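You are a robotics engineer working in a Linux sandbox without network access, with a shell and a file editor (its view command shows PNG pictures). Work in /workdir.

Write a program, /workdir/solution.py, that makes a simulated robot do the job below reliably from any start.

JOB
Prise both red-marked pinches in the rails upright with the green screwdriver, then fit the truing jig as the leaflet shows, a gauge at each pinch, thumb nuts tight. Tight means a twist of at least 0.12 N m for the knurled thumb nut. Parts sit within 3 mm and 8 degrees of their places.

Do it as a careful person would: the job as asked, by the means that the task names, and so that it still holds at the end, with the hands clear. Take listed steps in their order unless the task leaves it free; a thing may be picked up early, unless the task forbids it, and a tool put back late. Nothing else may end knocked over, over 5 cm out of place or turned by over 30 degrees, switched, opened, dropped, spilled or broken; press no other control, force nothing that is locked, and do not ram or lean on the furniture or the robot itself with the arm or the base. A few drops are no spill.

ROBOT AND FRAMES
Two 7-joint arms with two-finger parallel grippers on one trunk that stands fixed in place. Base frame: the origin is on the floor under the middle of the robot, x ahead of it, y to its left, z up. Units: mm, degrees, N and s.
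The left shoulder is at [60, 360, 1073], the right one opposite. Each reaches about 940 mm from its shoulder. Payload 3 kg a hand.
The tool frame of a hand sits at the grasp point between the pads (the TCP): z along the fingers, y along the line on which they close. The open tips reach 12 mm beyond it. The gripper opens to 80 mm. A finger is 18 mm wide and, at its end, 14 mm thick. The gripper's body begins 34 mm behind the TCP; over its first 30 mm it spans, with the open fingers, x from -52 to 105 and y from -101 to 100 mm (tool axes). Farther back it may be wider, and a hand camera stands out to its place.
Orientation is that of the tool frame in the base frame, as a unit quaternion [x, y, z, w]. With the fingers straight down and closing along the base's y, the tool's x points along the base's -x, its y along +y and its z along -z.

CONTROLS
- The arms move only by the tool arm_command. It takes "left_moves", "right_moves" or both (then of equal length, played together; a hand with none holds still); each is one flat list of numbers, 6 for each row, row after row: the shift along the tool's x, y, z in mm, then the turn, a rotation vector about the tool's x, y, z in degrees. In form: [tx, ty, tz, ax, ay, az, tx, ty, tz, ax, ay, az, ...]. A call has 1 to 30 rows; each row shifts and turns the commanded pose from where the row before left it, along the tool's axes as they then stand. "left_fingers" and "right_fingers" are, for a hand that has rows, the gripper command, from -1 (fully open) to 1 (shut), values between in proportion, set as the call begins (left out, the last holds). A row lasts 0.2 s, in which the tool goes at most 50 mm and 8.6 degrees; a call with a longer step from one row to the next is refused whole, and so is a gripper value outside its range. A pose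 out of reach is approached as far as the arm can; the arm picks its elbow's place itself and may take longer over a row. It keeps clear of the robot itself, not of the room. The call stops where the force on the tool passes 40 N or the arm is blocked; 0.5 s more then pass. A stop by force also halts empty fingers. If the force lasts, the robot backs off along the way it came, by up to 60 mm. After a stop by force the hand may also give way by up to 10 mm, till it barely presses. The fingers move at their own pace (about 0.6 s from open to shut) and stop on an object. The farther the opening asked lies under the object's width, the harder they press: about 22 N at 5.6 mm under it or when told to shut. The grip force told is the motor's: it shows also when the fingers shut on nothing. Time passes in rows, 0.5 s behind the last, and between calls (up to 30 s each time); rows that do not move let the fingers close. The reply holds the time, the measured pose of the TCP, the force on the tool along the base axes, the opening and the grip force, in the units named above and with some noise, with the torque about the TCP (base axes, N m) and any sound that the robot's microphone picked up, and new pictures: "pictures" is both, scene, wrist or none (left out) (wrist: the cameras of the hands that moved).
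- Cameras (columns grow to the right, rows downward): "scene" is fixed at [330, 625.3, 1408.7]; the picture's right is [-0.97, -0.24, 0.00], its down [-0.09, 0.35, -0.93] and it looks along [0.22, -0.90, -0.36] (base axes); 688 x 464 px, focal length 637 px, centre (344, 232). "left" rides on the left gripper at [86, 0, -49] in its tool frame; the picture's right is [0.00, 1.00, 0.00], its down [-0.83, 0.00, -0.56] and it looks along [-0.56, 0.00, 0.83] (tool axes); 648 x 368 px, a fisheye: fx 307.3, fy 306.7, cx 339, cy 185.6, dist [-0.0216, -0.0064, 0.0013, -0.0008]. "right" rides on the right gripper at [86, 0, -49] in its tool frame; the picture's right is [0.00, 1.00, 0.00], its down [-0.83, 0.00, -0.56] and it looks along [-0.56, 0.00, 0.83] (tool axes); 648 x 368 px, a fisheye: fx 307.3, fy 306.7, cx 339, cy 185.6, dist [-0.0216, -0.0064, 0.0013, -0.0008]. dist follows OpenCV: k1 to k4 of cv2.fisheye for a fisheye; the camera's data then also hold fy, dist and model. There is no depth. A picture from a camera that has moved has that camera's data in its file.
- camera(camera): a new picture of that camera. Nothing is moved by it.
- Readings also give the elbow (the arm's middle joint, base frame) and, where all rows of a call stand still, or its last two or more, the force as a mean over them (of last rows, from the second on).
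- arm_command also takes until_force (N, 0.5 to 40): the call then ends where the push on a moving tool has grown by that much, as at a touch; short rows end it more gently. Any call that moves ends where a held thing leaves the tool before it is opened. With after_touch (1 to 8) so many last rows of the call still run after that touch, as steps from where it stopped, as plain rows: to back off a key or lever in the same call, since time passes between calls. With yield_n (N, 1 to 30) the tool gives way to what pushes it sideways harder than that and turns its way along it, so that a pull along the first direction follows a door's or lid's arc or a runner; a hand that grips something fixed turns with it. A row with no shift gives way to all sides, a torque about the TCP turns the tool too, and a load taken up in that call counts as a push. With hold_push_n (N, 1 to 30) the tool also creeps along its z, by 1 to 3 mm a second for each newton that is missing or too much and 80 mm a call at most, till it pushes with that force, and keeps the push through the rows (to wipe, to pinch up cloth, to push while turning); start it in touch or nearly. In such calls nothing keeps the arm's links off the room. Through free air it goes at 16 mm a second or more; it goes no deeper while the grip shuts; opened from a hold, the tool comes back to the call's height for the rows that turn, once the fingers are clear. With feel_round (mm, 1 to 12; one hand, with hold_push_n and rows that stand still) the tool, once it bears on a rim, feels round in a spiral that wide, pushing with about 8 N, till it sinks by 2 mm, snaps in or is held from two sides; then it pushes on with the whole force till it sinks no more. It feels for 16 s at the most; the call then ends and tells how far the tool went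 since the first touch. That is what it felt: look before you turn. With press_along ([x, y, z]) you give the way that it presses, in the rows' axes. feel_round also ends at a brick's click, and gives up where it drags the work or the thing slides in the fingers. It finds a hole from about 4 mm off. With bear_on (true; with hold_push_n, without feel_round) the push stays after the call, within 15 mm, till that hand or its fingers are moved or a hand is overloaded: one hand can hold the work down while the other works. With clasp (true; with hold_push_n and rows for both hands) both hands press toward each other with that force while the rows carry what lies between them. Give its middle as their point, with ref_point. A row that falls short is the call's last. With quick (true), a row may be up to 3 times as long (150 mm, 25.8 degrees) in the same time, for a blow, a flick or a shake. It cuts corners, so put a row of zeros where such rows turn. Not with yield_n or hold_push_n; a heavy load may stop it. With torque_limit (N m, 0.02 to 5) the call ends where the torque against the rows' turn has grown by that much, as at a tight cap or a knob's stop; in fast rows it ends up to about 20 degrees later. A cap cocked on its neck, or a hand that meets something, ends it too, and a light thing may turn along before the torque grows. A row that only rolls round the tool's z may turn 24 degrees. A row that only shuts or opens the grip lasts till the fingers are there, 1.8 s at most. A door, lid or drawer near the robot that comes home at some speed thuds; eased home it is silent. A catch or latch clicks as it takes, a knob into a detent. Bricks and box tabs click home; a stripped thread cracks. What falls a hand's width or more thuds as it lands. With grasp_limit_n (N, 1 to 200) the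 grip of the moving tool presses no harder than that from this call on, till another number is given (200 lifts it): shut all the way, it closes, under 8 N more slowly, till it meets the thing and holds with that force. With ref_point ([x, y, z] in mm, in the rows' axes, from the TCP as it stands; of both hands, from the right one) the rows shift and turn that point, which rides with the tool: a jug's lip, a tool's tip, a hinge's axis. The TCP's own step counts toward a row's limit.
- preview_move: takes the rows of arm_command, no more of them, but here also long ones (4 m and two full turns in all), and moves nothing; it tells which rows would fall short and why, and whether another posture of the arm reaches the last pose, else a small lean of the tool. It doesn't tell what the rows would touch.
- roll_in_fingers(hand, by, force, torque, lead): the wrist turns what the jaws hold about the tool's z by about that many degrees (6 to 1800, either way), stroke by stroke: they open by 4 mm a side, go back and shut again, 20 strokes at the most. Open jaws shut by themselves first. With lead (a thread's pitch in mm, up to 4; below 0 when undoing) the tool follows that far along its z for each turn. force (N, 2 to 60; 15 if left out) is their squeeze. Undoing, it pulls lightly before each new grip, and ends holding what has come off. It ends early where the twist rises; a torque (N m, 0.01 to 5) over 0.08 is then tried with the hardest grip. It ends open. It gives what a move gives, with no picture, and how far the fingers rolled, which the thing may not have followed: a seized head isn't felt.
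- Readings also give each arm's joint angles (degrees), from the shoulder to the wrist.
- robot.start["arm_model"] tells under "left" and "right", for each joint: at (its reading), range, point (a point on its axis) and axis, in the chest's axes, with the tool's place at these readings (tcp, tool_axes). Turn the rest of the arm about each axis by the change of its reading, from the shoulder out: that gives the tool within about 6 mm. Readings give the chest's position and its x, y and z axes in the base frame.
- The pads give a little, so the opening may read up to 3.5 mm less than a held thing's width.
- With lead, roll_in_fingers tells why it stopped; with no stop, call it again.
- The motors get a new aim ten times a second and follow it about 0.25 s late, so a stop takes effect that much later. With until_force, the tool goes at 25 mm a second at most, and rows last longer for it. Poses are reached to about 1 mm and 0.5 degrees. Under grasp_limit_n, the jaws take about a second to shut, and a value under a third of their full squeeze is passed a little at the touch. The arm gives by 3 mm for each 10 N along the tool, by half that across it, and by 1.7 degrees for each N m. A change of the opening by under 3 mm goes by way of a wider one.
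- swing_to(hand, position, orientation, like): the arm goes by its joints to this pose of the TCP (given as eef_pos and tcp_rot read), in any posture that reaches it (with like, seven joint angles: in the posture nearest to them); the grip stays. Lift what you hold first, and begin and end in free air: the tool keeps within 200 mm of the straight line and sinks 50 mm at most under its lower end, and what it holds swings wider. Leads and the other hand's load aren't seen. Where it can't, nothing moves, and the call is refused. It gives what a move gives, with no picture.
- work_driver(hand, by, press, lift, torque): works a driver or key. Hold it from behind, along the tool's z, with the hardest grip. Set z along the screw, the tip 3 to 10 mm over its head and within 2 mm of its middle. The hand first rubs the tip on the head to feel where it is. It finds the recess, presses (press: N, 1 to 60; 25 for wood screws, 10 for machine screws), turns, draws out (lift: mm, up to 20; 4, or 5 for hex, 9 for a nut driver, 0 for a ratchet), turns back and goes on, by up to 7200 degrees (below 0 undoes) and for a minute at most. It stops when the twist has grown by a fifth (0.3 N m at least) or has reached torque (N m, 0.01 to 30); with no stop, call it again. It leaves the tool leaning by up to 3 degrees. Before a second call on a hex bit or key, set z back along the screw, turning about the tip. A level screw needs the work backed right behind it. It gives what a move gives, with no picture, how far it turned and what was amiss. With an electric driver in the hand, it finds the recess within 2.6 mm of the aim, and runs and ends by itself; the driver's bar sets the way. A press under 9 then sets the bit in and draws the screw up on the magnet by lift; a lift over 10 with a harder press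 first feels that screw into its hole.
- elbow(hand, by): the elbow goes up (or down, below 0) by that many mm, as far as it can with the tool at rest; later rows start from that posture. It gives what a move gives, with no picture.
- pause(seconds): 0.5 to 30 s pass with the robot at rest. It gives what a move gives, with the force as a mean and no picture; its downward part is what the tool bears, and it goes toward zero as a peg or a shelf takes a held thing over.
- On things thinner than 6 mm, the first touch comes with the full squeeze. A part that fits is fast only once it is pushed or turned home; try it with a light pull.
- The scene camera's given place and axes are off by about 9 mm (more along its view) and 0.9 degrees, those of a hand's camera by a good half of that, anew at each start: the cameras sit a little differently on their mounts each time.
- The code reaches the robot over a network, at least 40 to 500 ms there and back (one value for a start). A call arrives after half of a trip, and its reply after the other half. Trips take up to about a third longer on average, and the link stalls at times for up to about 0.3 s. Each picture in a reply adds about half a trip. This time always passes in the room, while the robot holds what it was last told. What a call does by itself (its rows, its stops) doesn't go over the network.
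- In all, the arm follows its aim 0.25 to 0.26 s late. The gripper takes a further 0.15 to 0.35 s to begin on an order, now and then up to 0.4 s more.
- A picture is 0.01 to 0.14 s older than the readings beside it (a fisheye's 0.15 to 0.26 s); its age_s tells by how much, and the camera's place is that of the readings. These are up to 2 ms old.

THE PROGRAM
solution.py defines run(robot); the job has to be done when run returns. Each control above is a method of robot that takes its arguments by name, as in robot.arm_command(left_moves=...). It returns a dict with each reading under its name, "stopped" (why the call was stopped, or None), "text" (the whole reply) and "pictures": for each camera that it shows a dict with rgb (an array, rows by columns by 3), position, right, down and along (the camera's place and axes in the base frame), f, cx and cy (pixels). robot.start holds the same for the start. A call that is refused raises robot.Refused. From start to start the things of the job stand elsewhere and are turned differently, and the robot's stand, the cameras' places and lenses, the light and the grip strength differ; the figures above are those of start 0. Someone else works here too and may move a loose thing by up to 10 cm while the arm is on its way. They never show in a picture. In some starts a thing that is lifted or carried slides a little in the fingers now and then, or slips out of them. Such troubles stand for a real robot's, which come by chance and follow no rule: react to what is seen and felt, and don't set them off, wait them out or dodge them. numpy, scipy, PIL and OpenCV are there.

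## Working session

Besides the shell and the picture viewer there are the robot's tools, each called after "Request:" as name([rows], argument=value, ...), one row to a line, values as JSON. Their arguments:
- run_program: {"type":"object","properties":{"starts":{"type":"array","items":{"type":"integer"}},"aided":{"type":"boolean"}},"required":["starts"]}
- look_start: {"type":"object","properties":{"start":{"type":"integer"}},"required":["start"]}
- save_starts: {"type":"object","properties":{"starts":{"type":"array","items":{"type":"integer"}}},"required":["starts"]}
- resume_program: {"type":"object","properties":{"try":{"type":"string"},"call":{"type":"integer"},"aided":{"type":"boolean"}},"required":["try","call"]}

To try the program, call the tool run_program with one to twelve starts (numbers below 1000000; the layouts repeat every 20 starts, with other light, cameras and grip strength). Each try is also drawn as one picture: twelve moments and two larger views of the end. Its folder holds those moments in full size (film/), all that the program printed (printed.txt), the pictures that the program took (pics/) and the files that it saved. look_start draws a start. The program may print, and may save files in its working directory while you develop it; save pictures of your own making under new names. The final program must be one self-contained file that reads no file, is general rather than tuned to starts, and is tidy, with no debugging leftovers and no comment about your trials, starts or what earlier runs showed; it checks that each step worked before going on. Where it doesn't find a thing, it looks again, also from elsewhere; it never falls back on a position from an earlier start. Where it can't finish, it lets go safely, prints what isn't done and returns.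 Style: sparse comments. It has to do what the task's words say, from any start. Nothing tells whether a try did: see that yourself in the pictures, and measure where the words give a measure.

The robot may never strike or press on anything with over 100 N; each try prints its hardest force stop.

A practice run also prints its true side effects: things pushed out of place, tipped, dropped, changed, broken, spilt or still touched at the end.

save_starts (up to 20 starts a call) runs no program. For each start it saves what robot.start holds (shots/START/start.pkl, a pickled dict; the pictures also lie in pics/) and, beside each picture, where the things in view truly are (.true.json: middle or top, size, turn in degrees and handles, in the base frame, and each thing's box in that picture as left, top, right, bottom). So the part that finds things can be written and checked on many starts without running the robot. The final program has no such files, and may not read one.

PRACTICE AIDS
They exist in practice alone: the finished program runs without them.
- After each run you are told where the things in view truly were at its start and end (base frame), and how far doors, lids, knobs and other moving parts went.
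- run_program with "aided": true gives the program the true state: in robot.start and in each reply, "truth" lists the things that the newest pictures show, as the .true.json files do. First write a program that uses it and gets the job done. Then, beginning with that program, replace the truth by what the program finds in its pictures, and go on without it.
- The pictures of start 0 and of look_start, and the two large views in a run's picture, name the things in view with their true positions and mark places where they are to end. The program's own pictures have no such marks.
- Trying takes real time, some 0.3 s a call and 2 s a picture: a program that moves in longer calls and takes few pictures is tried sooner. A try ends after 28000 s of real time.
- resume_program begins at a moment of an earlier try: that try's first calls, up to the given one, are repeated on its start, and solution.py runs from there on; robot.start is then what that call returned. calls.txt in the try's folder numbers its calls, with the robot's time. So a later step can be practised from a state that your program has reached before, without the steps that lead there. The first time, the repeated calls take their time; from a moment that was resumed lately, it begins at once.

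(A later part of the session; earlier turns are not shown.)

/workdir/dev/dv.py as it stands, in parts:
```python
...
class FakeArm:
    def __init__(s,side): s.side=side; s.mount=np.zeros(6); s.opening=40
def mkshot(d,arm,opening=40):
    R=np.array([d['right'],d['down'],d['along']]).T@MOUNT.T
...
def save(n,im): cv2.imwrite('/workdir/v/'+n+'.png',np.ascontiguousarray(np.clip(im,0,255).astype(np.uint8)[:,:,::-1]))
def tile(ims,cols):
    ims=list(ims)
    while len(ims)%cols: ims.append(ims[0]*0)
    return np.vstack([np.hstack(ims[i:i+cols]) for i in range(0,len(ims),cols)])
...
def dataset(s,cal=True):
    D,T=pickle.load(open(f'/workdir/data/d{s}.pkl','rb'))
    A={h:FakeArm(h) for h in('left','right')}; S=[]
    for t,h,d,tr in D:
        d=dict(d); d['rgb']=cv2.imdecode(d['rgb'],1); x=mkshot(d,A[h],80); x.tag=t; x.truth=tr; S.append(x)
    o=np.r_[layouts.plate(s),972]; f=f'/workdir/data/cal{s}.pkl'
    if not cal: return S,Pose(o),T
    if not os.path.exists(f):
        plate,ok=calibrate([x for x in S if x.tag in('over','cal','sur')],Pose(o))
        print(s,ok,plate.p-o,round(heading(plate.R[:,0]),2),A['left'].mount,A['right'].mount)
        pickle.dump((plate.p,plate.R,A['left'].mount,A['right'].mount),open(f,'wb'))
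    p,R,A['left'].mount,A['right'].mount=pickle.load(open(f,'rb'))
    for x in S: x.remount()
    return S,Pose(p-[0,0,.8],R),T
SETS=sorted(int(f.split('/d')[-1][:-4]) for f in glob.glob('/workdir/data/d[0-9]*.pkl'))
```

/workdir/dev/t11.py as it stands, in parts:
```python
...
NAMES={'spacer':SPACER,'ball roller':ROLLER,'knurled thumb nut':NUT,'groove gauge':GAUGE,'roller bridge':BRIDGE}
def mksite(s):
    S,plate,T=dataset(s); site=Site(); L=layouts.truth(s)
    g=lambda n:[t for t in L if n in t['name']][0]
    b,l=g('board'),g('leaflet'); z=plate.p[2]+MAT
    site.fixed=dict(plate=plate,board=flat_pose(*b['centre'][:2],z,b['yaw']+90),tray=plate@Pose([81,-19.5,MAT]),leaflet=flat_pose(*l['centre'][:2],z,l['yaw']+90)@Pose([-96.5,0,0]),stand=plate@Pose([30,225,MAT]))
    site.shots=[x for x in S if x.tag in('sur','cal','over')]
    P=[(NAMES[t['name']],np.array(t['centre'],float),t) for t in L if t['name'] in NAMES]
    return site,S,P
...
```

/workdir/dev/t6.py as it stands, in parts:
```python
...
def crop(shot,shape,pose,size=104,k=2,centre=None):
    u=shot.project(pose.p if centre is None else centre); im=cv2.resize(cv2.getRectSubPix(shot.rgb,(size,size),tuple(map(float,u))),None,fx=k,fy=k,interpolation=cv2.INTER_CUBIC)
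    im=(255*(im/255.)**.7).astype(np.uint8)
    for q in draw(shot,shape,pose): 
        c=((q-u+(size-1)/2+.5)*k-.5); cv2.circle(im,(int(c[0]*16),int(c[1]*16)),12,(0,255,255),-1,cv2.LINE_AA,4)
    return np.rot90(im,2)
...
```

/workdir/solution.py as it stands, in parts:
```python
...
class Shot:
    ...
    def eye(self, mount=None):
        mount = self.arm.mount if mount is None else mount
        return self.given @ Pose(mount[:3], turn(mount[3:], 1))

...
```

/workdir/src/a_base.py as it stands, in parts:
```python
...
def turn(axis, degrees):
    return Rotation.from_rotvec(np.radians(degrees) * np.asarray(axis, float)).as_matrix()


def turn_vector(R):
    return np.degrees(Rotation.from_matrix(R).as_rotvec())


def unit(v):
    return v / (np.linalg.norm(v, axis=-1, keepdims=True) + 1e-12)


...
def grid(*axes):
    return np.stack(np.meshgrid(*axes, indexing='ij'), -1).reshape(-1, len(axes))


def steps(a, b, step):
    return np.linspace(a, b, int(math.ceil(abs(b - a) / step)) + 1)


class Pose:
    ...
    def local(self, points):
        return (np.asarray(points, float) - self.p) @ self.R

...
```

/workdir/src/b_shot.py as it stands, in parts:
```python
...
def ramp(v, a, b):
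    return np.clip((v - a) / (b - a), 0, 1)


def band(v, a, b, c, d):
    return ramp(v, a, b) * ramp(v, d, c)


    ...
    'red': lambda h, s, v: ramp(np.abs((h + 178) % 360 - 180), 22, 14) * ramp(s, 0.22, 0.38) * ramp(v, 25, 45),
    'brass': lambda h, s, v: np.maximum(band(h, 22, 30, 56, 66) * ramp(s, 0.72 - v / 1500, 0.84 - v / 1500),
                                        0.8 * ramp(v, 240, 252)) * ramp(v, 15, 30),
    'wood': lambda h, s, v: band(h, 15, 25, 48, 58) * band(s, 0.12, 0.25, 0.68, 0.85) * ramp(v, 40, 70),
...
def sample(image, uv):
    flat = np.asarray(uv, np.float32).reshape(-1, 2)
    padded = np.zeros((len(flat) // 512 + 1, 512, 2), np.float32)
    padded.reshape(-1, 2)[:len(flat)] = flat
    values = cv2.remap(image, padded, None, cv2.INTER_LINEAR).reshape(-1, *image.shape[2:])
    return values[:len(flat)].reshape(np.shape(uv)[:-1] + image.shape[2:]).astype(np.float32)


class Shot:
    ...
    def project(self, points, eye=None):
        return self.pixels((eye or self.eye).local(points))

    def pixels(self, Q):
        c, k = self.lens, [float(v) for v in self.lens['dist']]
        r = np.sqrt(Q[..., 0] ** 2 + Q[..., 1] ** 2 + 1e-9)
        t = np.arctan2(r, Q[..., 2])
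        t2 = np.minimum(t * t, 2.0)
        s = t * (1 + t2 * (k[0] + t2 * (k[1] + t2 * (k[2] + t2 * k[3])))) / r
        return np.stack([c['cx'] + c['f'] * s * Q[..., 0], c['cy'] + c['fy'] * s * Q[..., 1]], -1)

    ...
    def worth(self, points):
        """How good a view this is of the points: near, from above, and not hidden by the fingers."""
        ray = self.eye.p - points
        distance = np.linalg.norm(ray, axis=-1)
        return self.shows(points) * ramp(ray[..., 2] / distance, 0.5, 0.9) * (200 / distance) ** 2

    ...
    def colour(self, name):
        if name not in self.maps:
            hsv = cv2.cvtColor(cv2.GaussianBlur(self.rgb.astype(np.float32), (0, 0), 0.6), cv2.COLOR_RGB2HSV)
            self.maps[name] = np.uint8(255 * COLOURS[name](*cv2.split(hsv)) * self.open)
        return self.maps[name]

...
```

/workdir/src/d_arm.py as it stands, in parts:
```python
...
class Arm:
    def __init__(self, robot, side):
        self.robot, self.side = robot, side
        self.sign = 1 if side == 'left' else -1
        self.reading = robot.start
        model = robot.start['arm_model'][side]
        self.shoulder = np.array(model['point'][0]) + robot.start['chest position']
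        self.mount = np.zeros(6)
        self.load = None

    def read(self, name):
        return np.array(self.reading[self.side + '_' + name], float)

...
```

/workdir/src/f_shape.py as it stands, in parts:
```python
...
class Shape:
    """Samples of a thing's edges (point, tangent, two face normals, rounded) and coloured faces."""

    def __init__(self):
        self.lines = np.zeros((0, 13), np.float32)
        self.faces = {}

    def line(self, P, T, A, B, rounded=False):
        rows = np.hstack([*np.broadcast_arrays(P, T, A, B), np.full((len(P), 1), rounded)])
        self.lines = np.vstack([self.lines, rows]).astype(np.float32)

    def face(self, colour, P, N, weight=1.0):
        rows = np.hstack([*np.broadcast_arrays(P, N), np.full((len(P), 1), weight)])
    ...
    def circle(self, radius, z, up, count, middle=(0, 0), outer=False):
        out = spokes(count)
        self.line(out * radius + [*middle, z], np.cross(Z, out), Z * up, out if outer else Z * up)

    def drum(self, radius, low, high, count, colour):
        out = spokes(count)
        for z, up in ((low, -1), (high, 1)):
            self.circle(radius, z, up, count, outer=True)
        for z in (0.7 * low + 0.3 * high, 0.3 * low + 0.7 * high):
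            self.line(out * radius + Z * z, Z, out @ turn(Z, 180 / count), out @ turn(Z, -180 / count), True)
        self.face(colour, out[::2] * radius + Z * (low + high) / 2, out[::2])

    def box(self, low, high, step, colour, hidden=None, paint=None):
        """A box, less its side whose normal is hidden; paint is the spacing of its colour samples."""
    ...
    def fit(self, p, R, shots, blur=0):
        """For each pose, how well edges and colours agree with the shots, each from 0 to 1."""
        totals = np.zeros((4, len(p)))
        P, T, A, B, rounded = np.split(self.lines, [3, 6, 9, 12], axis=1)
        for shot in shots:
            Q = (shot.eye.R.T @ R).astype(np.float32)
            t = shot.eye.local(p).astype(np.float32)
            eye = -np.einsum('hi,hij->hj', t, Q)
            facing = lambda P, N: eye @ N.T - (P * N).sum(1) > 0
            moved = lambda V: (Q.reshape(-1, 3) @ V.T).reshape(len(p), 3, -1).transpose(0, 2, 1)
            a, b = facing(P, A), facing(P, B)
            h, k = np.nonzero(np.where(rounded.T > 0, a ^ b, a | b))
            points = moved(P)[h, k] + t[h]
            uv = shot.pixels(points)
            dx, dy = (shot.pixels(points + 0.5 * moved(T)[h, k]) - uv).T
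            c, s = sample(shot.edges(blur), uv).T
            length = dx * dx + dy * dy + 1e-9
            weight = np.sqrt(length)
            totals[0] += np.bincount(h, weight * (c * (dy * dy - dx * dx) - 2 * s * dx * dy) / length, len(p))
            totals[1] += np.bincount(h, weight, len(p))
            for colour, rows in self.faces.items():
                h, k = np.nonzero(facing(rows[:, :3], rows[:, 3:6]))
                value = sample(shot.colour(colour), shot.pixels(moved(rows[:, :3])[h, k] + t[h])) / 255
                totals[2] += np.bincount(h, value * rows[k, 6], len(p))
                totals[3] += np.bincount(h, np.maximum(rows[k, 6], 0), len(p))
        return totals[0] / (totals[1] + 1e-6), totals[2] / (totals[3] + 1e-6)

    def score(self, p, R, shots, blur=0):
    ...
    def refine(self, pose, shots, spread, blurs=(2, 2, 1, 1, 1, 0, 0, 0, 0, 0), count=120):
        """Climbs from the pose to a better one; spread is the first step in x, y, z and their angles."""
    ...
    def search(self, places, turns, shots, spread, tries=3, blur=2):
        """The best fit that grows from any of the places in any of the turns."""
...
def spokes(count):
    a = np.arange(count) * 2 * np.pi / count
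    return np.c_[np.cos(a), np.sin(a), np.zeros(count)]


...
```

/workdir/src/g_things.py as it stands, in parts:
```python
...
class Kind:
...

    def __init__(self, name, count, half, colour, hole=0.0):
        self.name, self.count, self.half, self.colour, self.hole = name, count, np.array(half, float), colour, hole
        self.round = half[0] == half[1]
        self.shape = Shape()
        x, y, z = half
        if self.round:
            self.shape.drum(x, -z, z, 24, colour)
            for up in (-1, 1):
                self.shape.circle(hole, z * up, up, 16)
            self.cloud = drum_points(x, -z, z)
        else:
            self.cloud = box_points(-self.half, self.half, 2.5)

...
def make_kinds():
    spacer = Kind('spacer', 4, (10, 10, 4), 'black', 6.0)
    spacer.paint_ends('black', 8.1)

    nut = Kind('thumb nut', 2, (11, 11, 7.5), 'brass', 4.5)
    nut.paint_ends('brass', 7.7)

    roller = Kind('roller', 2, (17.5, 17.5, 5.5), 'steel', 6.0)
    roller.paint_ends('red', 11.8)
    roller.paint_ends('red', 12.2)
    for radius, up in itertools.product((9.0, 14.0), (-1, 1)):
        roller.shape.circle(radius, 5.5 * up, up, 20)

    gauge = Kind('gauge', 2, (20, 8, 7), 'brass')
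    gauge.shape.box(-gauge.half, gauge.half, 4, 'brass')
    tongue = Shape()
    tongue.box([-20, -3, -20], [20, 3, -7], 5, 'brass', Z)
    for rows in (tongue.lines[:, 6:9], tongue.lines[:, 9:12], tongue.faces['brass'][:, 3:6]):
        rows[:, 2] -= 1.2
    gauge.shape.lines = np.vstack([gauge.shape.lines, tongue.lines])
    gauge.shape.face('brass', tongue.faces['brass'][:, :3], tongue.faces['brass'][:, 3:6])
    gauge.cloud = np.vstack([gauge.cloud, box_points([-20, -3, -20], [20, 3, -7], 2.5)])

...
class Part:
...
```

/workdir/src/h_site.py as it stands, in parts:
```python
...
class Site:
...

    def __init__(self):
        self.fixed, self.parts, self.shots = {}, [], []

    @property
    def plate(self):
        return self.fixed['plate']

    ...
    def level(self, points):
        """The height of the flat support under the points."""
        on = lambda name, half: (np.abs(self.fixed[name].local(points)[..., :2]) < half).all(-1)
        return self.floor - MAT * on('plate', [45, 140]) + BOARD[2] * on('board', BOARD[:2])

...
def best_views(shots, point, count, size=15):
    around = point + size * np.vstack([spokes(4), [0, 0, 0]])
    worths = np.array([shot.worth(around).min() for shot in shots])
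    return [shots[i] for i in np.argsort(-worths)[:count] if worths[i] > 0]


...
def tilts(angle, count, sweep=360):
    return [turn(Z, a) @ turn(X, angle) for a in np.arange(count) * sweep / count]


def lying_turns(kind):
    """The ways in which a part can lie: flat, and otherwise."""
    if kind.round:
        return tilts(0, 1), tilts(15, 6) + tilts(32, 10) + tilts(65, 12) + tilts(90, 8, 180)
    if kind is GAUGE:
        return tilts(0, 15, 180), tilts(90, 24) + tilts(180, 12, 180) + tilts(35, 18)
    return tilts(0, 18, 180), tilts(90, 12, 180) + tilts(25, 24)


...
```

View /workdir/v/a.png

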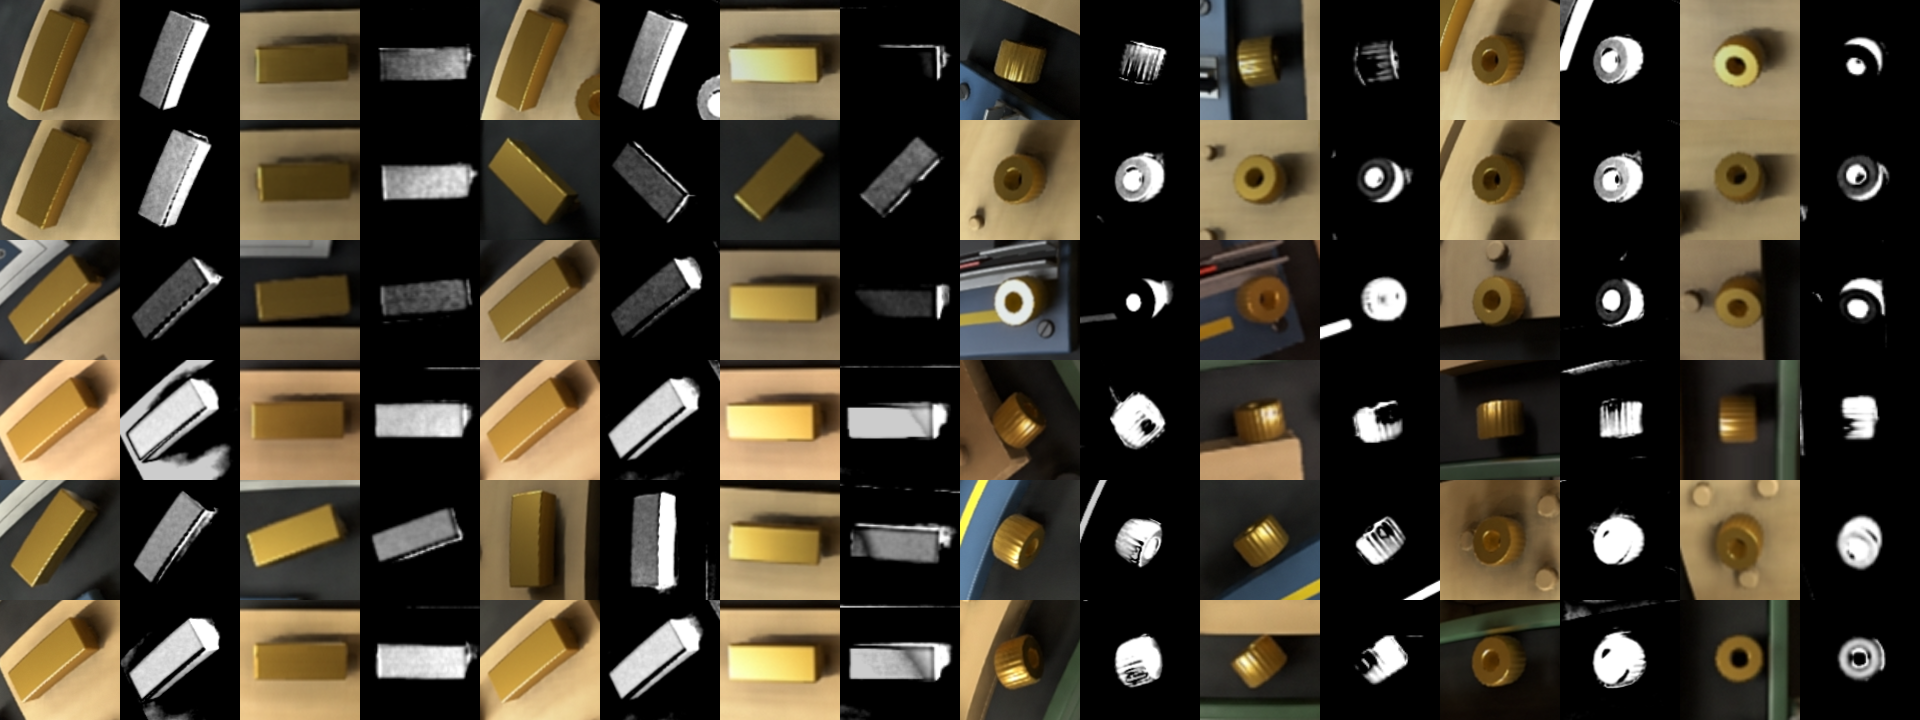

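```bash
cd /workdir/dev; cat > t14.py <<'E'
from t11 import *
import collections
rows={}
for s in SETS:
    site,S,P=mksite(s); D=collections.defaultdict(list)
    bp=site.fixed['board'](grid(steps(-80,80,3),steps(-63,63,3),[19]))
    pg=site.fixed['board'](CLOUDS['board'][CLOUDS['board'][:,2]>24])
    for x in S:
        im=cv2.GaussianBlur(x.rgb.astype(np.float32),(0,0),.6); h=x.arm.side[0]
        cs=np.array([t['centre'] for t in x.truth if t['name'] in NAMES]+[p[1] for p in P],float)
        ok=(x.worth(bp)>.3)&(np.linalg.norm(bp[:,None,:2]-cs[:,:2],axis=2).min(1)>30)
        if ok.any(): D[h,'wood'].append(sample(im,x.project(bp[ok])))
        mp=site.plate(grid(steps(-130,-60,5),steps(-100,250,10),[MAT])); ok=(x.worth(mp)>.3)
        if ok.any(): D[h,'mat'].append(sample(im,x.project(mp[ok])))
        for k,c,t in P:
            if k is GAUGE and t['tilt']==0: q=Pose(c,turn(Z,t['yaw']))(grid(steps(-15,15,3),[-4,0,4],[13.5]))
            elif k is NUT and t['tilt']==0: q=c+spokes(24)*7.6+7.5*Z
            elif k is NUT: q=c+grid([-4,0,4],[-4,0,4],[4])
            else: continue
            if x.worth(c)>.5: D[h,'brass'].append(sample(im,x.project(q)))
    for h in 'lr':
        o=[]
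        for n in('mat','wood','brass'):
            if not D[h,n]: continue
            a=np.vstack(D[h,n]); rows[s,h,n]=a; hsv=cv2.cvtColor(a[None],cv2.COLOR_RGB2HSV)[0]
            o.append(n+' '+(str(np.median(a,0).round()) if n=='mat' else 'h%s s%s v%s'%(np.percentile(hsv[:,0],[3,50,97]).round(),np.percentile(hsv[:,1],[3,15,50,99]).round(2),np.percentile(hsv[:,2],[3,50,97]).round())))
        print(s,h,*o)
pickle.dump(rows,open('col.pkl','wb'))
ims=[]
for s in SETS:
    im=np.zeros((256,300,3),np.uint8)
    for n,c in(('wood',(0,160,255)),('brass',(255,200,0))):
        hsv=cv2.cvtColor(rows[s,'r',n][None],cv2.COLOR_RGB2HSV)[0]
        im[np.clip(255-hsv[:,2],0,255).astype(int),np.clip(hsv[:,1]*300,0,299).astype(int)]=c
    im[:,::30]|=60; im[0]=255; ims.append(im)
save('a',tile(ims,5))
E
python3 t14.py
```

```text
20 l mat [70. 66. 61.] wood h[32. 35. 36.] s[0.44 0.46 0.51 0.56] v[139. 200. 252.]
20 r mat [72. 69. 64.] wood h[33. 37. 55.] s[0.2  0.37 0.47 0.64] v[106. 206. 255.] brass h[ 0. 38. 72.] s[0.   0.39 0.74 0.89] v[  0. 132. 255.]
21 l mat [53. 53. 55.] wood h[32. 34. 36.] s[0.37 0.39 0.45 0.49] v[100. 123. 195.] brass h[38. 40. 45.] s[0.66 0.69 0.72 0.79] v[ 81. 110. 125.]
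21 r mat [47. 50. 52.] wood h[36. 40. 56.] s[0.16 0.27 0.38 0.6 ] v[ 78. 152. 227.] brass h[ 38.  41. 178.] s[0.03 0.19 0.71 0.87] v[ 55. 100. 230.]
22 l mat [52. 52. 50.] wood h[34. 36. 39.] s[0.41 0.42 0.48 0.53] v[ 97. 127. 186.]
22 r mat [50. 53. 53.] wood h[36. 40. 46.] s[0.26 0.33 0.4  0.76] v[ 60. 146. 224.] brass h[ 36.  42. 193.] s[0.04 0.63 0.72 0.89] v[ 38.  86. 239.]
23 l mat [56. 57. 56.] wood h[33. 35. 37.] s[0.4  0.42 0.47 0.53] v[104. 151. 230.] brass h[37. 38. 39.] s[0.74 0.76 0.78 0.8 ] v[ 84.  92. 100.]
23 r mat [53. 51. 51.] wood h[30. 32. 34.] s[0.34 0.39 0.46 0.7 ] v[ 79. 154. 213.] brass h[ 0. 36. 60.] s[0.   0.26 0.73 0.9 ] v[  0.  94. 255.]
25 l mat [47. 46. 45.] wood h[32. 34. 37.] s[0.41 0.45 0.49 0.55] v[ 91. 112. 190.] brass h[37. 38. 40.] s[0.71 0.73 0.77 0.79] v[ 90.  96. 116.]
25 r mat [63. 62. 60.] wood h[32. 35. 46.] s[0.27 0.38 0.44 0.71] v[ 77. 184. 255.] brass h[35. 38. 60.] s[0.   0.39 0.71 0.91] v[ 69. 120. 255.]
26 l mat [47. 45. 43.] wood h[33. 34. 36.] s[0.48 0.5  0.52 0.58] v[ 87. 105. 167.]
26 r mat [49. 50. 48.] wood h[34. 36. 39.] s[0.37 0.43 0.47 0.79] v[ 62. 128. 193.] brass h[37. 40. 85.] s[0.05 0.7  0.76 0.91] v[ 56.  80. 244.]
27 l mat [61. 60. 57.] wood h[33. 36. 37.] s[0.41 0.43 0.47 0.55] v[104. 154. 202.] brass h[37. 40. 51.] s[0.25 0.51 0.71 0.84] v[ 81. 146. 253.]
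27 r mat [59. 60. 56.] wood h[34. 38. 42.] s[0.32 0.39 0.44 0.67] v[ 91. 152. 249.] brass h[ 0. 40. 58.] s[0.   0.64 0.72 0.86] v[  0. 101. 255.]
28 l mat [60. 49. 45.] wood h[25. 27. 28.] s[0.53 0.54 0.57 0.65] v[ 98. 153. 203.] brass h[28. 31. 32.] s[0.77 0.78 0.83 0.95] v[ 66. 104. 118.]
28 r mat [39. 41. 42.] wood h[33. 35. 37.] s[0.29 0.35 0.4  0.68] v[ 63. 135. 198.] brass h[ 0. 40. 61.] s[0.   0.62 0.7  0.97] v[  0.  84. 228.]
30 l mat [62. 59. 58.] wood h[31. 34. 35.] s[0.41 0.43 0.47 0.53] v[100. 163. 222.]
30 r mat [51. 48. 48.] wood h[31. 33. 37.] s[0.29 0.36 0.46 0.64] v[ 71. 152. 230.] brass h[ 0. 36. 54.] s[0.   0.39 0.76 0.9 ] v[  0.  90. 247.]
31 l mat [56. 54. 52.] wood h[31. 33. 35.] s[0.41 0.43 0.49 0.56] v[ 91. 128. 189.]
31 r mat [65. 61. 59.] wood h[29. 32. 37.] s[0.31 0.42 0.48 0.63] v[ 95. 172. 251.] brass h[32. 35. 52.] s[0.06 0.61 0.76 0.89] v[ 73. 114. 255.]
```

View /workdir/v/a.png

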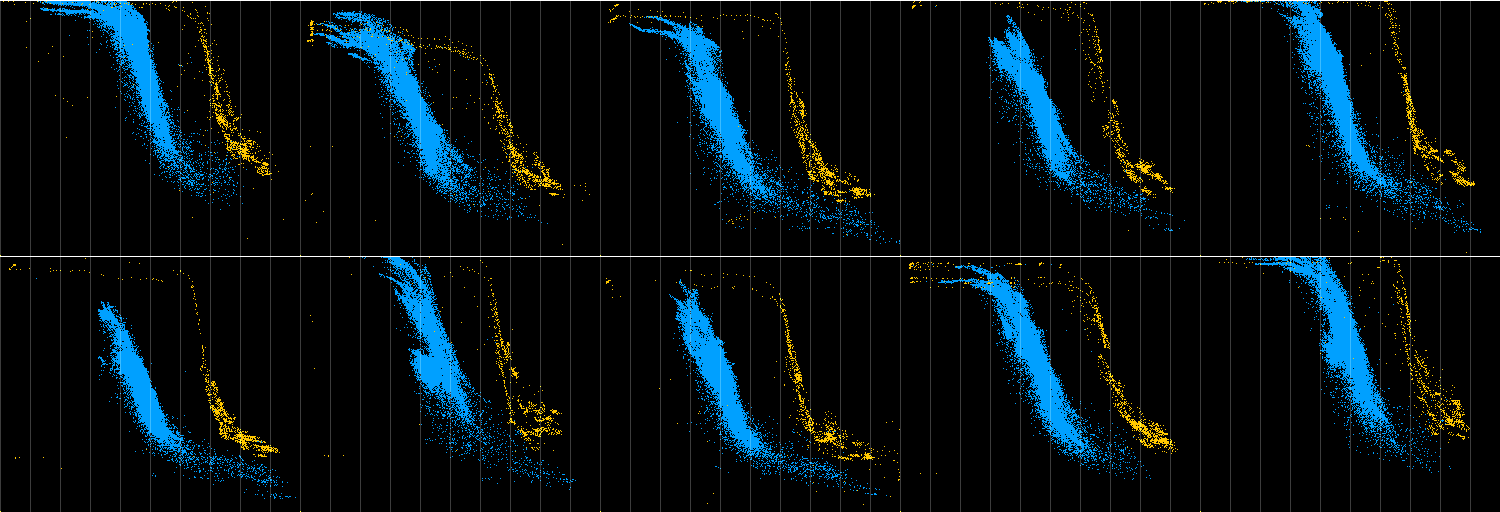

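```bash
cd /workdir; python3 - <<'E'
p='/workdir/src/b_shot.py'; s=open(p).read()
s=s.replace("""    'brass': lambda h, s, v: np.maximum(band(h, 22, 30, 56, 66) * ramp(s, 0.72 - v / 1500, 0.84 - v / 1500),
                                        0.8 * ramp(v, 240, 252)) * ramp(v, 15, 30),""",
"""    'brass': lambda h, s, v: np.maximum(band(h, 22, 30, 58, 68) * ramp(s + v / 1300, 0.64, 0.73) * ramp(v, 15, 30),
                                        0.6 * ramp(v, 205, 220) * np.maximum(ramp(s, 0.15, 0.1), ramp(h, 46, 52))),""")
s=s.replace("""            hsv = cv2.cvtColor(cv2.GaussianBlur(self.rgb.astype(np.float32), (0, 0), 0.6), cv2.COLOR_RGB2HSV)""",
"""            hsv = cv2.cvtColor(cv2.GaussianBlur(self.rgb * self.arm.balance, (0, 0), 0.6), cv2.COLOR_RGB2HSV)""")
open(p,'w').write(s)
p='/workdir/src/d_arm.py'; s=open(p).read()
s=s.replace("        self.mount = np.zeros(6)\n","        self.mount, self.balance = np.zeros(6), np.ones(3, np.float32)\n")
open(p,'w').write(s)
p='/workdir/src/e_cal.py'; s=open(p).read()
s+='''

def balance_colours(arm, shots, plate):
    """Takes the colour cast out of an arm's pictures, by the grey of the mat round the plate."""
    mat = plate(grid([-120, -95, -70, 70], steps(-140, 140, 10), [-12]))
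    shots = [shot for shot in shots if shot.arm is arm]
    seen = np.vstack([sample(shot.rgb, shot.project(mat[shot.worth(mat) > 0])) for shot in shots]) + 1
    arm.balance = np.float32(np.median(seen.mean(1, keepdims=True) / seen, 0))
    for shot in shots:
        shot.maps = {}
'''
open(p,'w').write(s)
p='/workdir/dev/dv.py'; s=open(p).read()
s=s.replace("s.opening=40\n","s.opening=40; s.balance=np.ones(3,np.float32)\n")
s=s.replace("    return S,Pose(p-[0,0,.8],R),T","    for a in A.values(): balance_colours(a,[x for x in S if x.tag=='cal'],Pose(p,R))\n    return S,Pose(p-[0,0,.8],R),T")
open(p,'w').write(s)
p='/workdir/src/f_shape.py'; s=open(p).read()
s=s.replace("""    def __init__(self):
        self.lines = np.zeros((0, 13), np.float32)
        self.faces = {}
""","""    def __init__(self, outline=None):
        self.lines = np.zeros((0, 13), np.float32)
        self.faces, self.outline = {}, outline
""")
s=s.replace("totals = np.zeros((4, len(p)))","totals = np.zeros((6, len(p)))")
s=s.replace("""        return totals[0] / (totals[1] + 1e-6), totals[2] / (totals[3] + 1e-6)
""","""            if self.outline:
                h, k = np.nonzero(a ^ b)
                value = sample(shot.colour(self.outline), shot.pixels(moved(P + 3.5 * unit(A + B))[h, k] + t[h])) / 255
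                totals[4] += np.bincount(h, value, len(p))
                totals[5] += np.bincount(h, None, len(p))
        edge, inside, outside = totals[::2] / (totals[1::2] + 1e-6)
        return edge, inside - outside
""")
s=s.replace("""    def drum(self, radius, low, high, count, colour):
        out = spokes(count)
        for z, up in ((low, -1), (high, 1)):
            self.circle(radius, z, up, count, outer=True)""","""    def drum(self, radius, low, high, count, colour, bevel=0.0):
        out = spokes(count)
        for z, up in ((low, -1), (high, 1)):
            self.circle(radius - bevel, z, up, count, outer=True)""")
s=s.replace('''"""Samples of a thing's edges (point, tangent, two face normals, rounded) and coloured faces."""''','''"""Samples of a thing's edges (point, tangent, two face normals, rounded) and coloured faces.

    outline names a colour that must end at the thing's outline.
    """''')
open(p,'w').write(s)
p='/workdir/src/g_things.py'; s=open(p).read()
s=s.replace("""    def __init__(self, name, count, half, colour, hole=0.0):""","""    def __init__(self, name, count, half, colour, hole=0.0, bevel=0.0):""")
s=s.replace("        self.shape = Shape()\n        x, y, z = half","        self.shape = Shape(colour if colour in ('brass', 'red') else None)\n        x, y, z = half")
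s=s.replace("self.shape.drum(x, -z, z, 24, colour)","self.shape.drum(x, -z, z, 24, colour, bevel)")
s=s.replace("'black', 6.0)","'black', 6.0, 0.25)").replace("'brass', 4.5)","'brass', 4.5, 0.6)")
s=s.replace("gauge.shape.box(-gauge.half, gauge.half, 4, 'brass')","gauge.shape.box(0.3 - gauge.half, gauge.half - 0.3, 4, 'brass')")
open(p,'w').write(s)
p='/workdir/src/h_site.py'; s=open(p).read()
a=s.index('def lying_turns')
s=s[:a]+'''def rests(kind, on_board):
    """The ways in which a part can lie on a flat support: its turns, and the height of its middle."""
    if kind.round:
        return [(tilts(0, 1), kind.half[2]), (tilts(90, 12, 180), kind.half[0])]
    if kind is BRIDGE:
        return [(tilts(0, 18, 180), kind.half[2]), (tilts(90, 18, 180), kind.half[1])]
    upright = tilts(0, 18, 180)
    return [(upright, 20), (tilts(90, 30), 8), (tilts(180, 18, 180), 7)] + [(upright, 7)] * on_board


def fit_part(site, kind, near, shots, reach=6):
    """The part of this kind that best explains what the shots show near the point."""
    places = near + grid(steps(-reach, reach, 3), steps(-reach, reach, 3), [0])
    places[:, 2] = site.level(places)
    fits = [kind.shape.search(places + Z * height, np.array(turns), shots, [1.5, 1.5, 0, 0, 0, 5], 2)
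            for turns, height in rests(kind, places[:, 2].max() > site.plate.p[2] + 1)]
    score, pose = max(fits, key=lambda fit: fit[0])
    turns = [pose.R] + (tilts(20, 6) + tilts(40, 10) + tilts(65, 12) if kind.round else [R @ pose.R for R in leans(25)])
    places = np.vstack([places + Z * (kind.half[2] + z) for z in (3, 8, 13, 18)])
    free, leaning = kind.shape.search(places, np.array(turns), shots, [1.5, 1.5, 2, 6, 6, 5])
    return Part(kind, leaning, free) if free > score + 0.05 else Part(kind, pose, score)
'''
s=s.replace("def rests(","def leans(angle):\n    return [turn(axis, angle) for axis in spokes(8)]\n\n\ndef rests(")
open(p,'w').write(s)
E
cd dev; export OMP_NUM_THREADS=1; python3 t12.py 0 > o0 & python3 t12.py 1 > o1; wait; cat o0 o1 | sed -E 's/ (rR|bB)\[v[0-9.]+ /\ \1[/g'
```

```text
Traceback (most recent call last):
  File "/workdir/dev/t12.py", line 19, in <module>
    if len(V)>=2: fits.append(fit_part(site,k,c,V,3 if colour=='ring' else 6))
                              ~~~~~~~~^^^^^^^^^^^^^^^^^^^^^^^^^^^^^^^^^^^^^^^
  File "/workdir/src/h_site.py", line 143, in fit_part
    for turns, height in rests(kind, places[:, 2].max() > site.plate.p[2] + 1)]
                         ~~~~~^^^^^^^^^^^^^^^^^^^^^^^^^^^^^^^^^^^^^^^^^^^^^^^^
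  File "/workdir/src/h_site.py", line 135, in rests
    return [(upright, 20), (tilts(90, 30), 8), (tilts(180, 18, 180), 7)] + [(upright, 7)] * on_board
                                                                           ~~~~~~~~~~~~~~~^~~~~~~~~~
TypeError: can't multiply sequence by non-int of type 'numpy.bool'
Traceback (most recent call last):
  File "/workdir/dev/t12.py", line 19, in <module>
    if len(V)>=2: fits.append(fit_part(site,k,c,V,3 if colour=='ring' else 6))
                              ~~~~~~~~^^^^^^^^^^^^^^^^^^^^^^^^^^^^^^^^^^^^^^^
  File "/workdir/src/h_site.py", line 143, in fit_part
    for turns, height in rests(kind, places[:, 2].max() > site.plate.p[2] + 1)]
                         ~~~~~^^^^^^^^^^^^^^^^^^^^^^^^^^^^^^^^^^^^^^^^^^^^^^^^
  File "/workdir/src/h_site.py", line 135, in rests
    return [(upright, 20), (tilts(90, 30), 8), (tilts(180, 18, 180), 7)] + [(upright, 7)] * on_board
                                                                           ~~~~~~~~~~~~~~~^~~~~~~~~~
TypeError: can't multiply sequence by non-int of type 'numpy.bool'
```

```bash
cd /workdir; sed -i 's/+ \[(upright, 7)\] \* on_board/+ ([(upright, 7)] if on_board else [])/' src/h_site.py
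cd dev; export OMP_NUM_THREADS=1; python3 t12.py 0 > o0 & python3 t12.py 1 > o1; wait; cat o0 o1 | sed -E 's/ (rR|bB)\[v[0-9.]+ /\ \1[/g'
```

```text
20 19s bB[0.70/0.21 d1.0 t0/0] -[v0.59 -0.03] rR[-0.18/0.58 d0.8 t6/5] rR[-0.24/0.44 d0.3 t33/29] -[v0.36 0.00] gG[v0.93 0.45/0.29 d0.7 t0/0] gG[v0.92 0.50/0.22 d2.2 t5/0] tT[v0.90 -0.21/0.56 d0.7 t0/0] tT[v0.88 -0.04/0.26 d0.5 t90/90] -[v0.43 -0.41] -[v0.38 -0.37] -[v0.36 -0.16] -[v0.36 -0.37] -[v0.33 -0.16] sS[v0.47 0.63 d0.2 t0/0] sS[v0.37 0.64 d0.2 t0/0] sS[v0.34 0.45 d0.3 t0/0] sS[v0.34 0.52 d0.5 t0/0] -[v0.16 0.31] -[v0.15 0.39] -[v0.15 0.41]
22 20s bB[0.80/0.12 d0.9 t0/0] -[v0.60 0.00] rR[-0.09/0.69 d0.8 t0/0] rR[-0.19/0.64 d0.8 t0/0] -[v0.30 -0.06] tT[v0.92 -0.15/0.51 d1.6 t2/0] gG[v0.92 0.52/0.40 d3.1 t12/0] tT[v0.92 -0.02/0.45 d0.8 t0/0] gG[v0.89 0.43/0.23 d1.4 t0/0] -[v0.39 -0.35] -[v0.38 -0.34] -[v0.36 -0.33] -[v0.33 -0.25] -[v0.32 -0.06] sS[v0.55 0.55 d0.2 t0/0] sS[v0.49 0.56 d0.1 t0/0] sS[v0.37 0.62 d0.5 t0/0] -[v0.15 0.54] sS[v0.15 0.24 d0.8 t0/0] -[v0.14 0.08] -[v0.14 0.32]
25 21s bB[0.78/0.35 d0.8 t0/0] rR[-0.11/0.53 d1.1 t26/26] -[v0.60 0.07] rR[-0.23/0.61 d0.6 t0/0] -[v0.34 -0.04] tT[v0.94 -0.16/0.46 d0.6 t0/0] tT[v0.93 -0.28/0.47 d0.7 t0/0] gG[v0.93 0.53/0.30 d1.4 t5/0] -[v0.91 0.48] -[v0.40 -0.36] -[v0.38 -0.18] -[v0.36 -0.34] -[v0.35 -0.16] -[v0.33 -0.18] -[v0.32 0.03] sS[v0.54 0.60 d0.2 t0/0] sS[v0.47 0.62 d0.2 t0/0] sS[v0.44 0.65 d0.2 t0/0] sS[v0.41 0.65 d0.6 t0/180] -[v0.16 0.54] -[v0.14 0.08] -[v0.14 0.45]
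27 17s bB[0.76/0.22 d1.2 t0/0] -[v0.57 0.09] rR[-0.18/0.64 d0.5 t0/0] rR[0.06/0.73 d0.6 t0/0] -[v0.34 -0.05] gG[v0.94 0.48/0.40 d0.6 t0/0] gG[v0.92 0.46/0.42 d4.7 t7/0] tT[v0.90 -0.19/0.36 d0.7 t0/0] tT[v0.74 0.00/0.26 d0.6 t90/90] tT[v0.36 -0.19/0.36 d0.7 t0/0] -[v0.34 -0.27] -[v0.33 -0.32] -[v0.32 -0.24] sS[v0.40 0.44 d0.6 t0/0] sS[v0.40 0.49 d0.8 t0/0] sS[v0.39 0.55 d0.4 t0/0] -[v0.24 0.37] -[v0.18 0.14] -[v0.18 0.34]
30 18s bB[0.80/0.27 d0.8 t0/0] -[v0.61 -0.04] rR[-0.08/0.67 d0.7 t0/0] rR[-0.21/0.53 d1.2 t25/26] -[v0.29 -0.06] tT[v0.94 0.05/0.47 d0.8 t0/0] gG[v0.94 0.49/0.40 d2.2 t3/0] gG[v0.89 0.42/0.39 d0.7 t0/0] tT[v0.81 -0.04/0.36 d0.8 t0/0] -[v0.32 -0.11] tT[v0.30 0.05/0.47 d0.8 t0/0] -[v0.30 -0.31] -[v0.29 -0.20] -[v0.29 -0.06] sS[v0.59 0.62 d0.2 t0/0] sS[v0.52 0.64 d0.5 t0/180] sS[v0.41 0.49 d0.2 t0/0] sS[v0.40 0.52 d0.3 t0/0] -[v0.19 0.32] -[v0.18 0.13] -[v0.16 0.15]
21 17s bB[0.68/0.47 d0.8 t0/0] -[v0.59 0.11] rR[-0.18/0.46 d0.6 t18/18] rR[-0.21/0.54 d1.2 t18/17] -[v0.30 -0.09] gG[v0.93 0.41/0.39 d0.5 t0/0] gG[v0.90 0.42/0.22 d2.9 t7/0] tT[v0.87 -0.06/0.17 d2.5 t24/90] tT[v0.85 -0.13/0.38 d0.5 t0/0] -[v0.40 -0.42] -[v0.38 -0.36] -[v0.36 -0.33] -[v0.36 -0.38] sS[v0.50 0.54 d0.3 t0/0] sS[v0.44 0.56 d0.5 t0/0] sS[v0.42 0.62 d0.4 t0/180] sS[v0.36 0.34 d0.7 t0/180] -[v0.18 0.19] -[v0.17 0.30]
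23 18s bB[0.72/0.33 d0.7 t0/0] -[v0.61 0.06] rR[-0.28/0.67 d0.6 t5/5] rR[-0.08/0.73 d1.0 t0/0] -[v0.34 0.06] gG[v0.95 0.61/0.39 d2.4 t3/0] tT[v0.93 -0.23/0.46 d0.6 t0/0] gG[v0.87 0.53/0.16 d1.7 t5/0] tT[v0.78 -0.09/0.28 d0.9 t0/0] gG[v0.69 0.53/0.15 d1.9 t5/0] gG[v0.61 0.53/0.20 d1.7 t5/0] -[v0.42 -0.30] -[v0.40 -0.13] -[v0.37 -0.37] sS[v0.50 0.61 d0.2 t0/0] sS[v0.47 0.52 d0.4 t0/0] sS[v0.40 0.40 d1.0 t0/0] -[v0.20 0.31] -[v0.18 0.13] -[v0.16 0.21] -[v0.16 0.12]
26 18s bB[0.67/0.21 d0.8 t0/0] -[v0.60 0.05] rR[-0.19/0.49 d1.1 t22/23] rR[-0.14/0.51 d0.4 t22/23] tT[v0.95 -0.05/0.44 d0.7 t0/0] gG[v0.95 0.50/0.32 d0.3 t0/0] gG[v0.91 0.67/0.33 d0.9 t0/0] tT[v0.87 -0.17/0.43 d1.1 t0/0] -[v0.41 -0.22] -[v0.40 -0.37] -[v0.34 -0.04] -[v0.32 -0.14] sS[v0.50 0.61 d0.7 t0/0] sS[v0.43 0.53 d0.6 t0/0] sS[v0.42 0.51 d0.7 t0/0] sS[v0.36 0.44 d1.1 t0/0] -[v0.19 0.31] -[v0.17 0.27] -[v0.17 0.15]
28 18s bB[0.64/0.27 d0.7 t0/0] -[v0.58 0.06] rR[-0.20/0.58 d0.5 t0/0] rR[-0.11/0.73 d0.6 t0/0] -[v0.30 -0.06] gG[v0.94 0.47/0.47 d0.7 t0/0] gG[v0.92 0.51/0.50 d1.4 t7/0] tT[v0.91 -0.10/0.39 d0.9 t0/0] tT[v0.89 -0.19/0.40 d0.8 t11/9] -[v0.40 -0.32] -[v0.38 -0.30] -[v0.37 -0.35] -[v0.36 -0.19] sS[v0.55 0.60 d0.4 t0/0] sS[v0.46 0.53 d0.7 t0/0] sS[v0.41 0.60 d1.2 t3/0] sS[v0.39 0.53 d0.4 t0/0] -[v0.17 0.26] -[v0.15 0.37] -[v0.15 0.57]
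31 20s bB[0.74/0.23 d1.1 t0/0] -[v0.60 0.07] rR[-0.10/0.66 d1.2 t0/0] bB[0.74/0.66 d1.1 t0/0] -[v0.43 0.01] bB[0.74/0.66 d1.1 t0/0] -[v0.92 0.55] gG[v0.90 0.48/0.47 d0.7 t4/0] tT[v0.82 -0.10/0.35 d0.9 t87/90] tT[v0.80 -0.08/0.13 d0.2 t90/90] tT[v0.39 -0.08/0.13 d0.2 t90/90] -[v0.38 -0.40] -[v0.35 -0.38] -[v0.35 -0.24] -[v0.35 -0.32] -[v0.33 -0.26] sS[v0.40 0.53 d0.6 t0/0] sS[v0.38 0.49 d0.9 t0/0] sS[v0.34 0.53 d0.7 t0/0] sS[v0.27 0.44 d0.7 t0/0] -[v0.18 0.14] -[v0.16 0.36] -[v0.15 0.26]
```

```bash
cd /workdir/dev; cat > t15.py <<'E'
from t11 import *
from t6 import crop
ims=[]
for s in (22,27,25):
    site,S,P=mksite(s)
    for k,c,t in P:
        if k is GAUGE:
            V=[x for x in S if x.tag[0]=='close' and x.tag[2]==t['centre']]
            if not V: V=best_views(site.shots,c,3)
            p=Pose([c[0],c[1],site.floor+(26 if c[2]>975 else 20)],turn(Z,t['yaw']))
            sc,p=GAUGE.shape.refine(p,V,[1,1,0,0,0,1]); sc2,p2=GAUGE.shape.refine(p,V,[1,1,1,3,3,1])
            print(s,round(sc,2),round(sc2,2),p.local(p2.p),turn_vector(p.R.T@p2.R))
            ims+=[crop(x,GAUGE.shape,p,int(58*307/np.linalg.norm(x.eye.p-c)),4) for x in V]
save('a',tile([cv2.resize(i,(320,320),interpolation=cv2.INTER_AREA) for i in ims],6))
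E
python3 t15.py
```

```text
22 0.37 0.42 [-0.16  0.02  0.48] [ 1.34 -1.32  0.14]
22 0.51 0.56 [-0.04 -0.01  0.55] [-0.58 -0.69  0.01]
27 0.46 0.5 [-0.09 -0.03  0.35] [-1.55  0.82 -0.01]
27 0.58 0.62 [-0.02  0.13  0.25] [ 1.87 -0.11 -0.12]
25 0.45 0.51 [-0.06  0.    0.48] [ 0.23 -1.36  0.05]
25 0.41 0.57 [0.15 0.43 0.65] [ 4.96 -0.55 -0.02]
```

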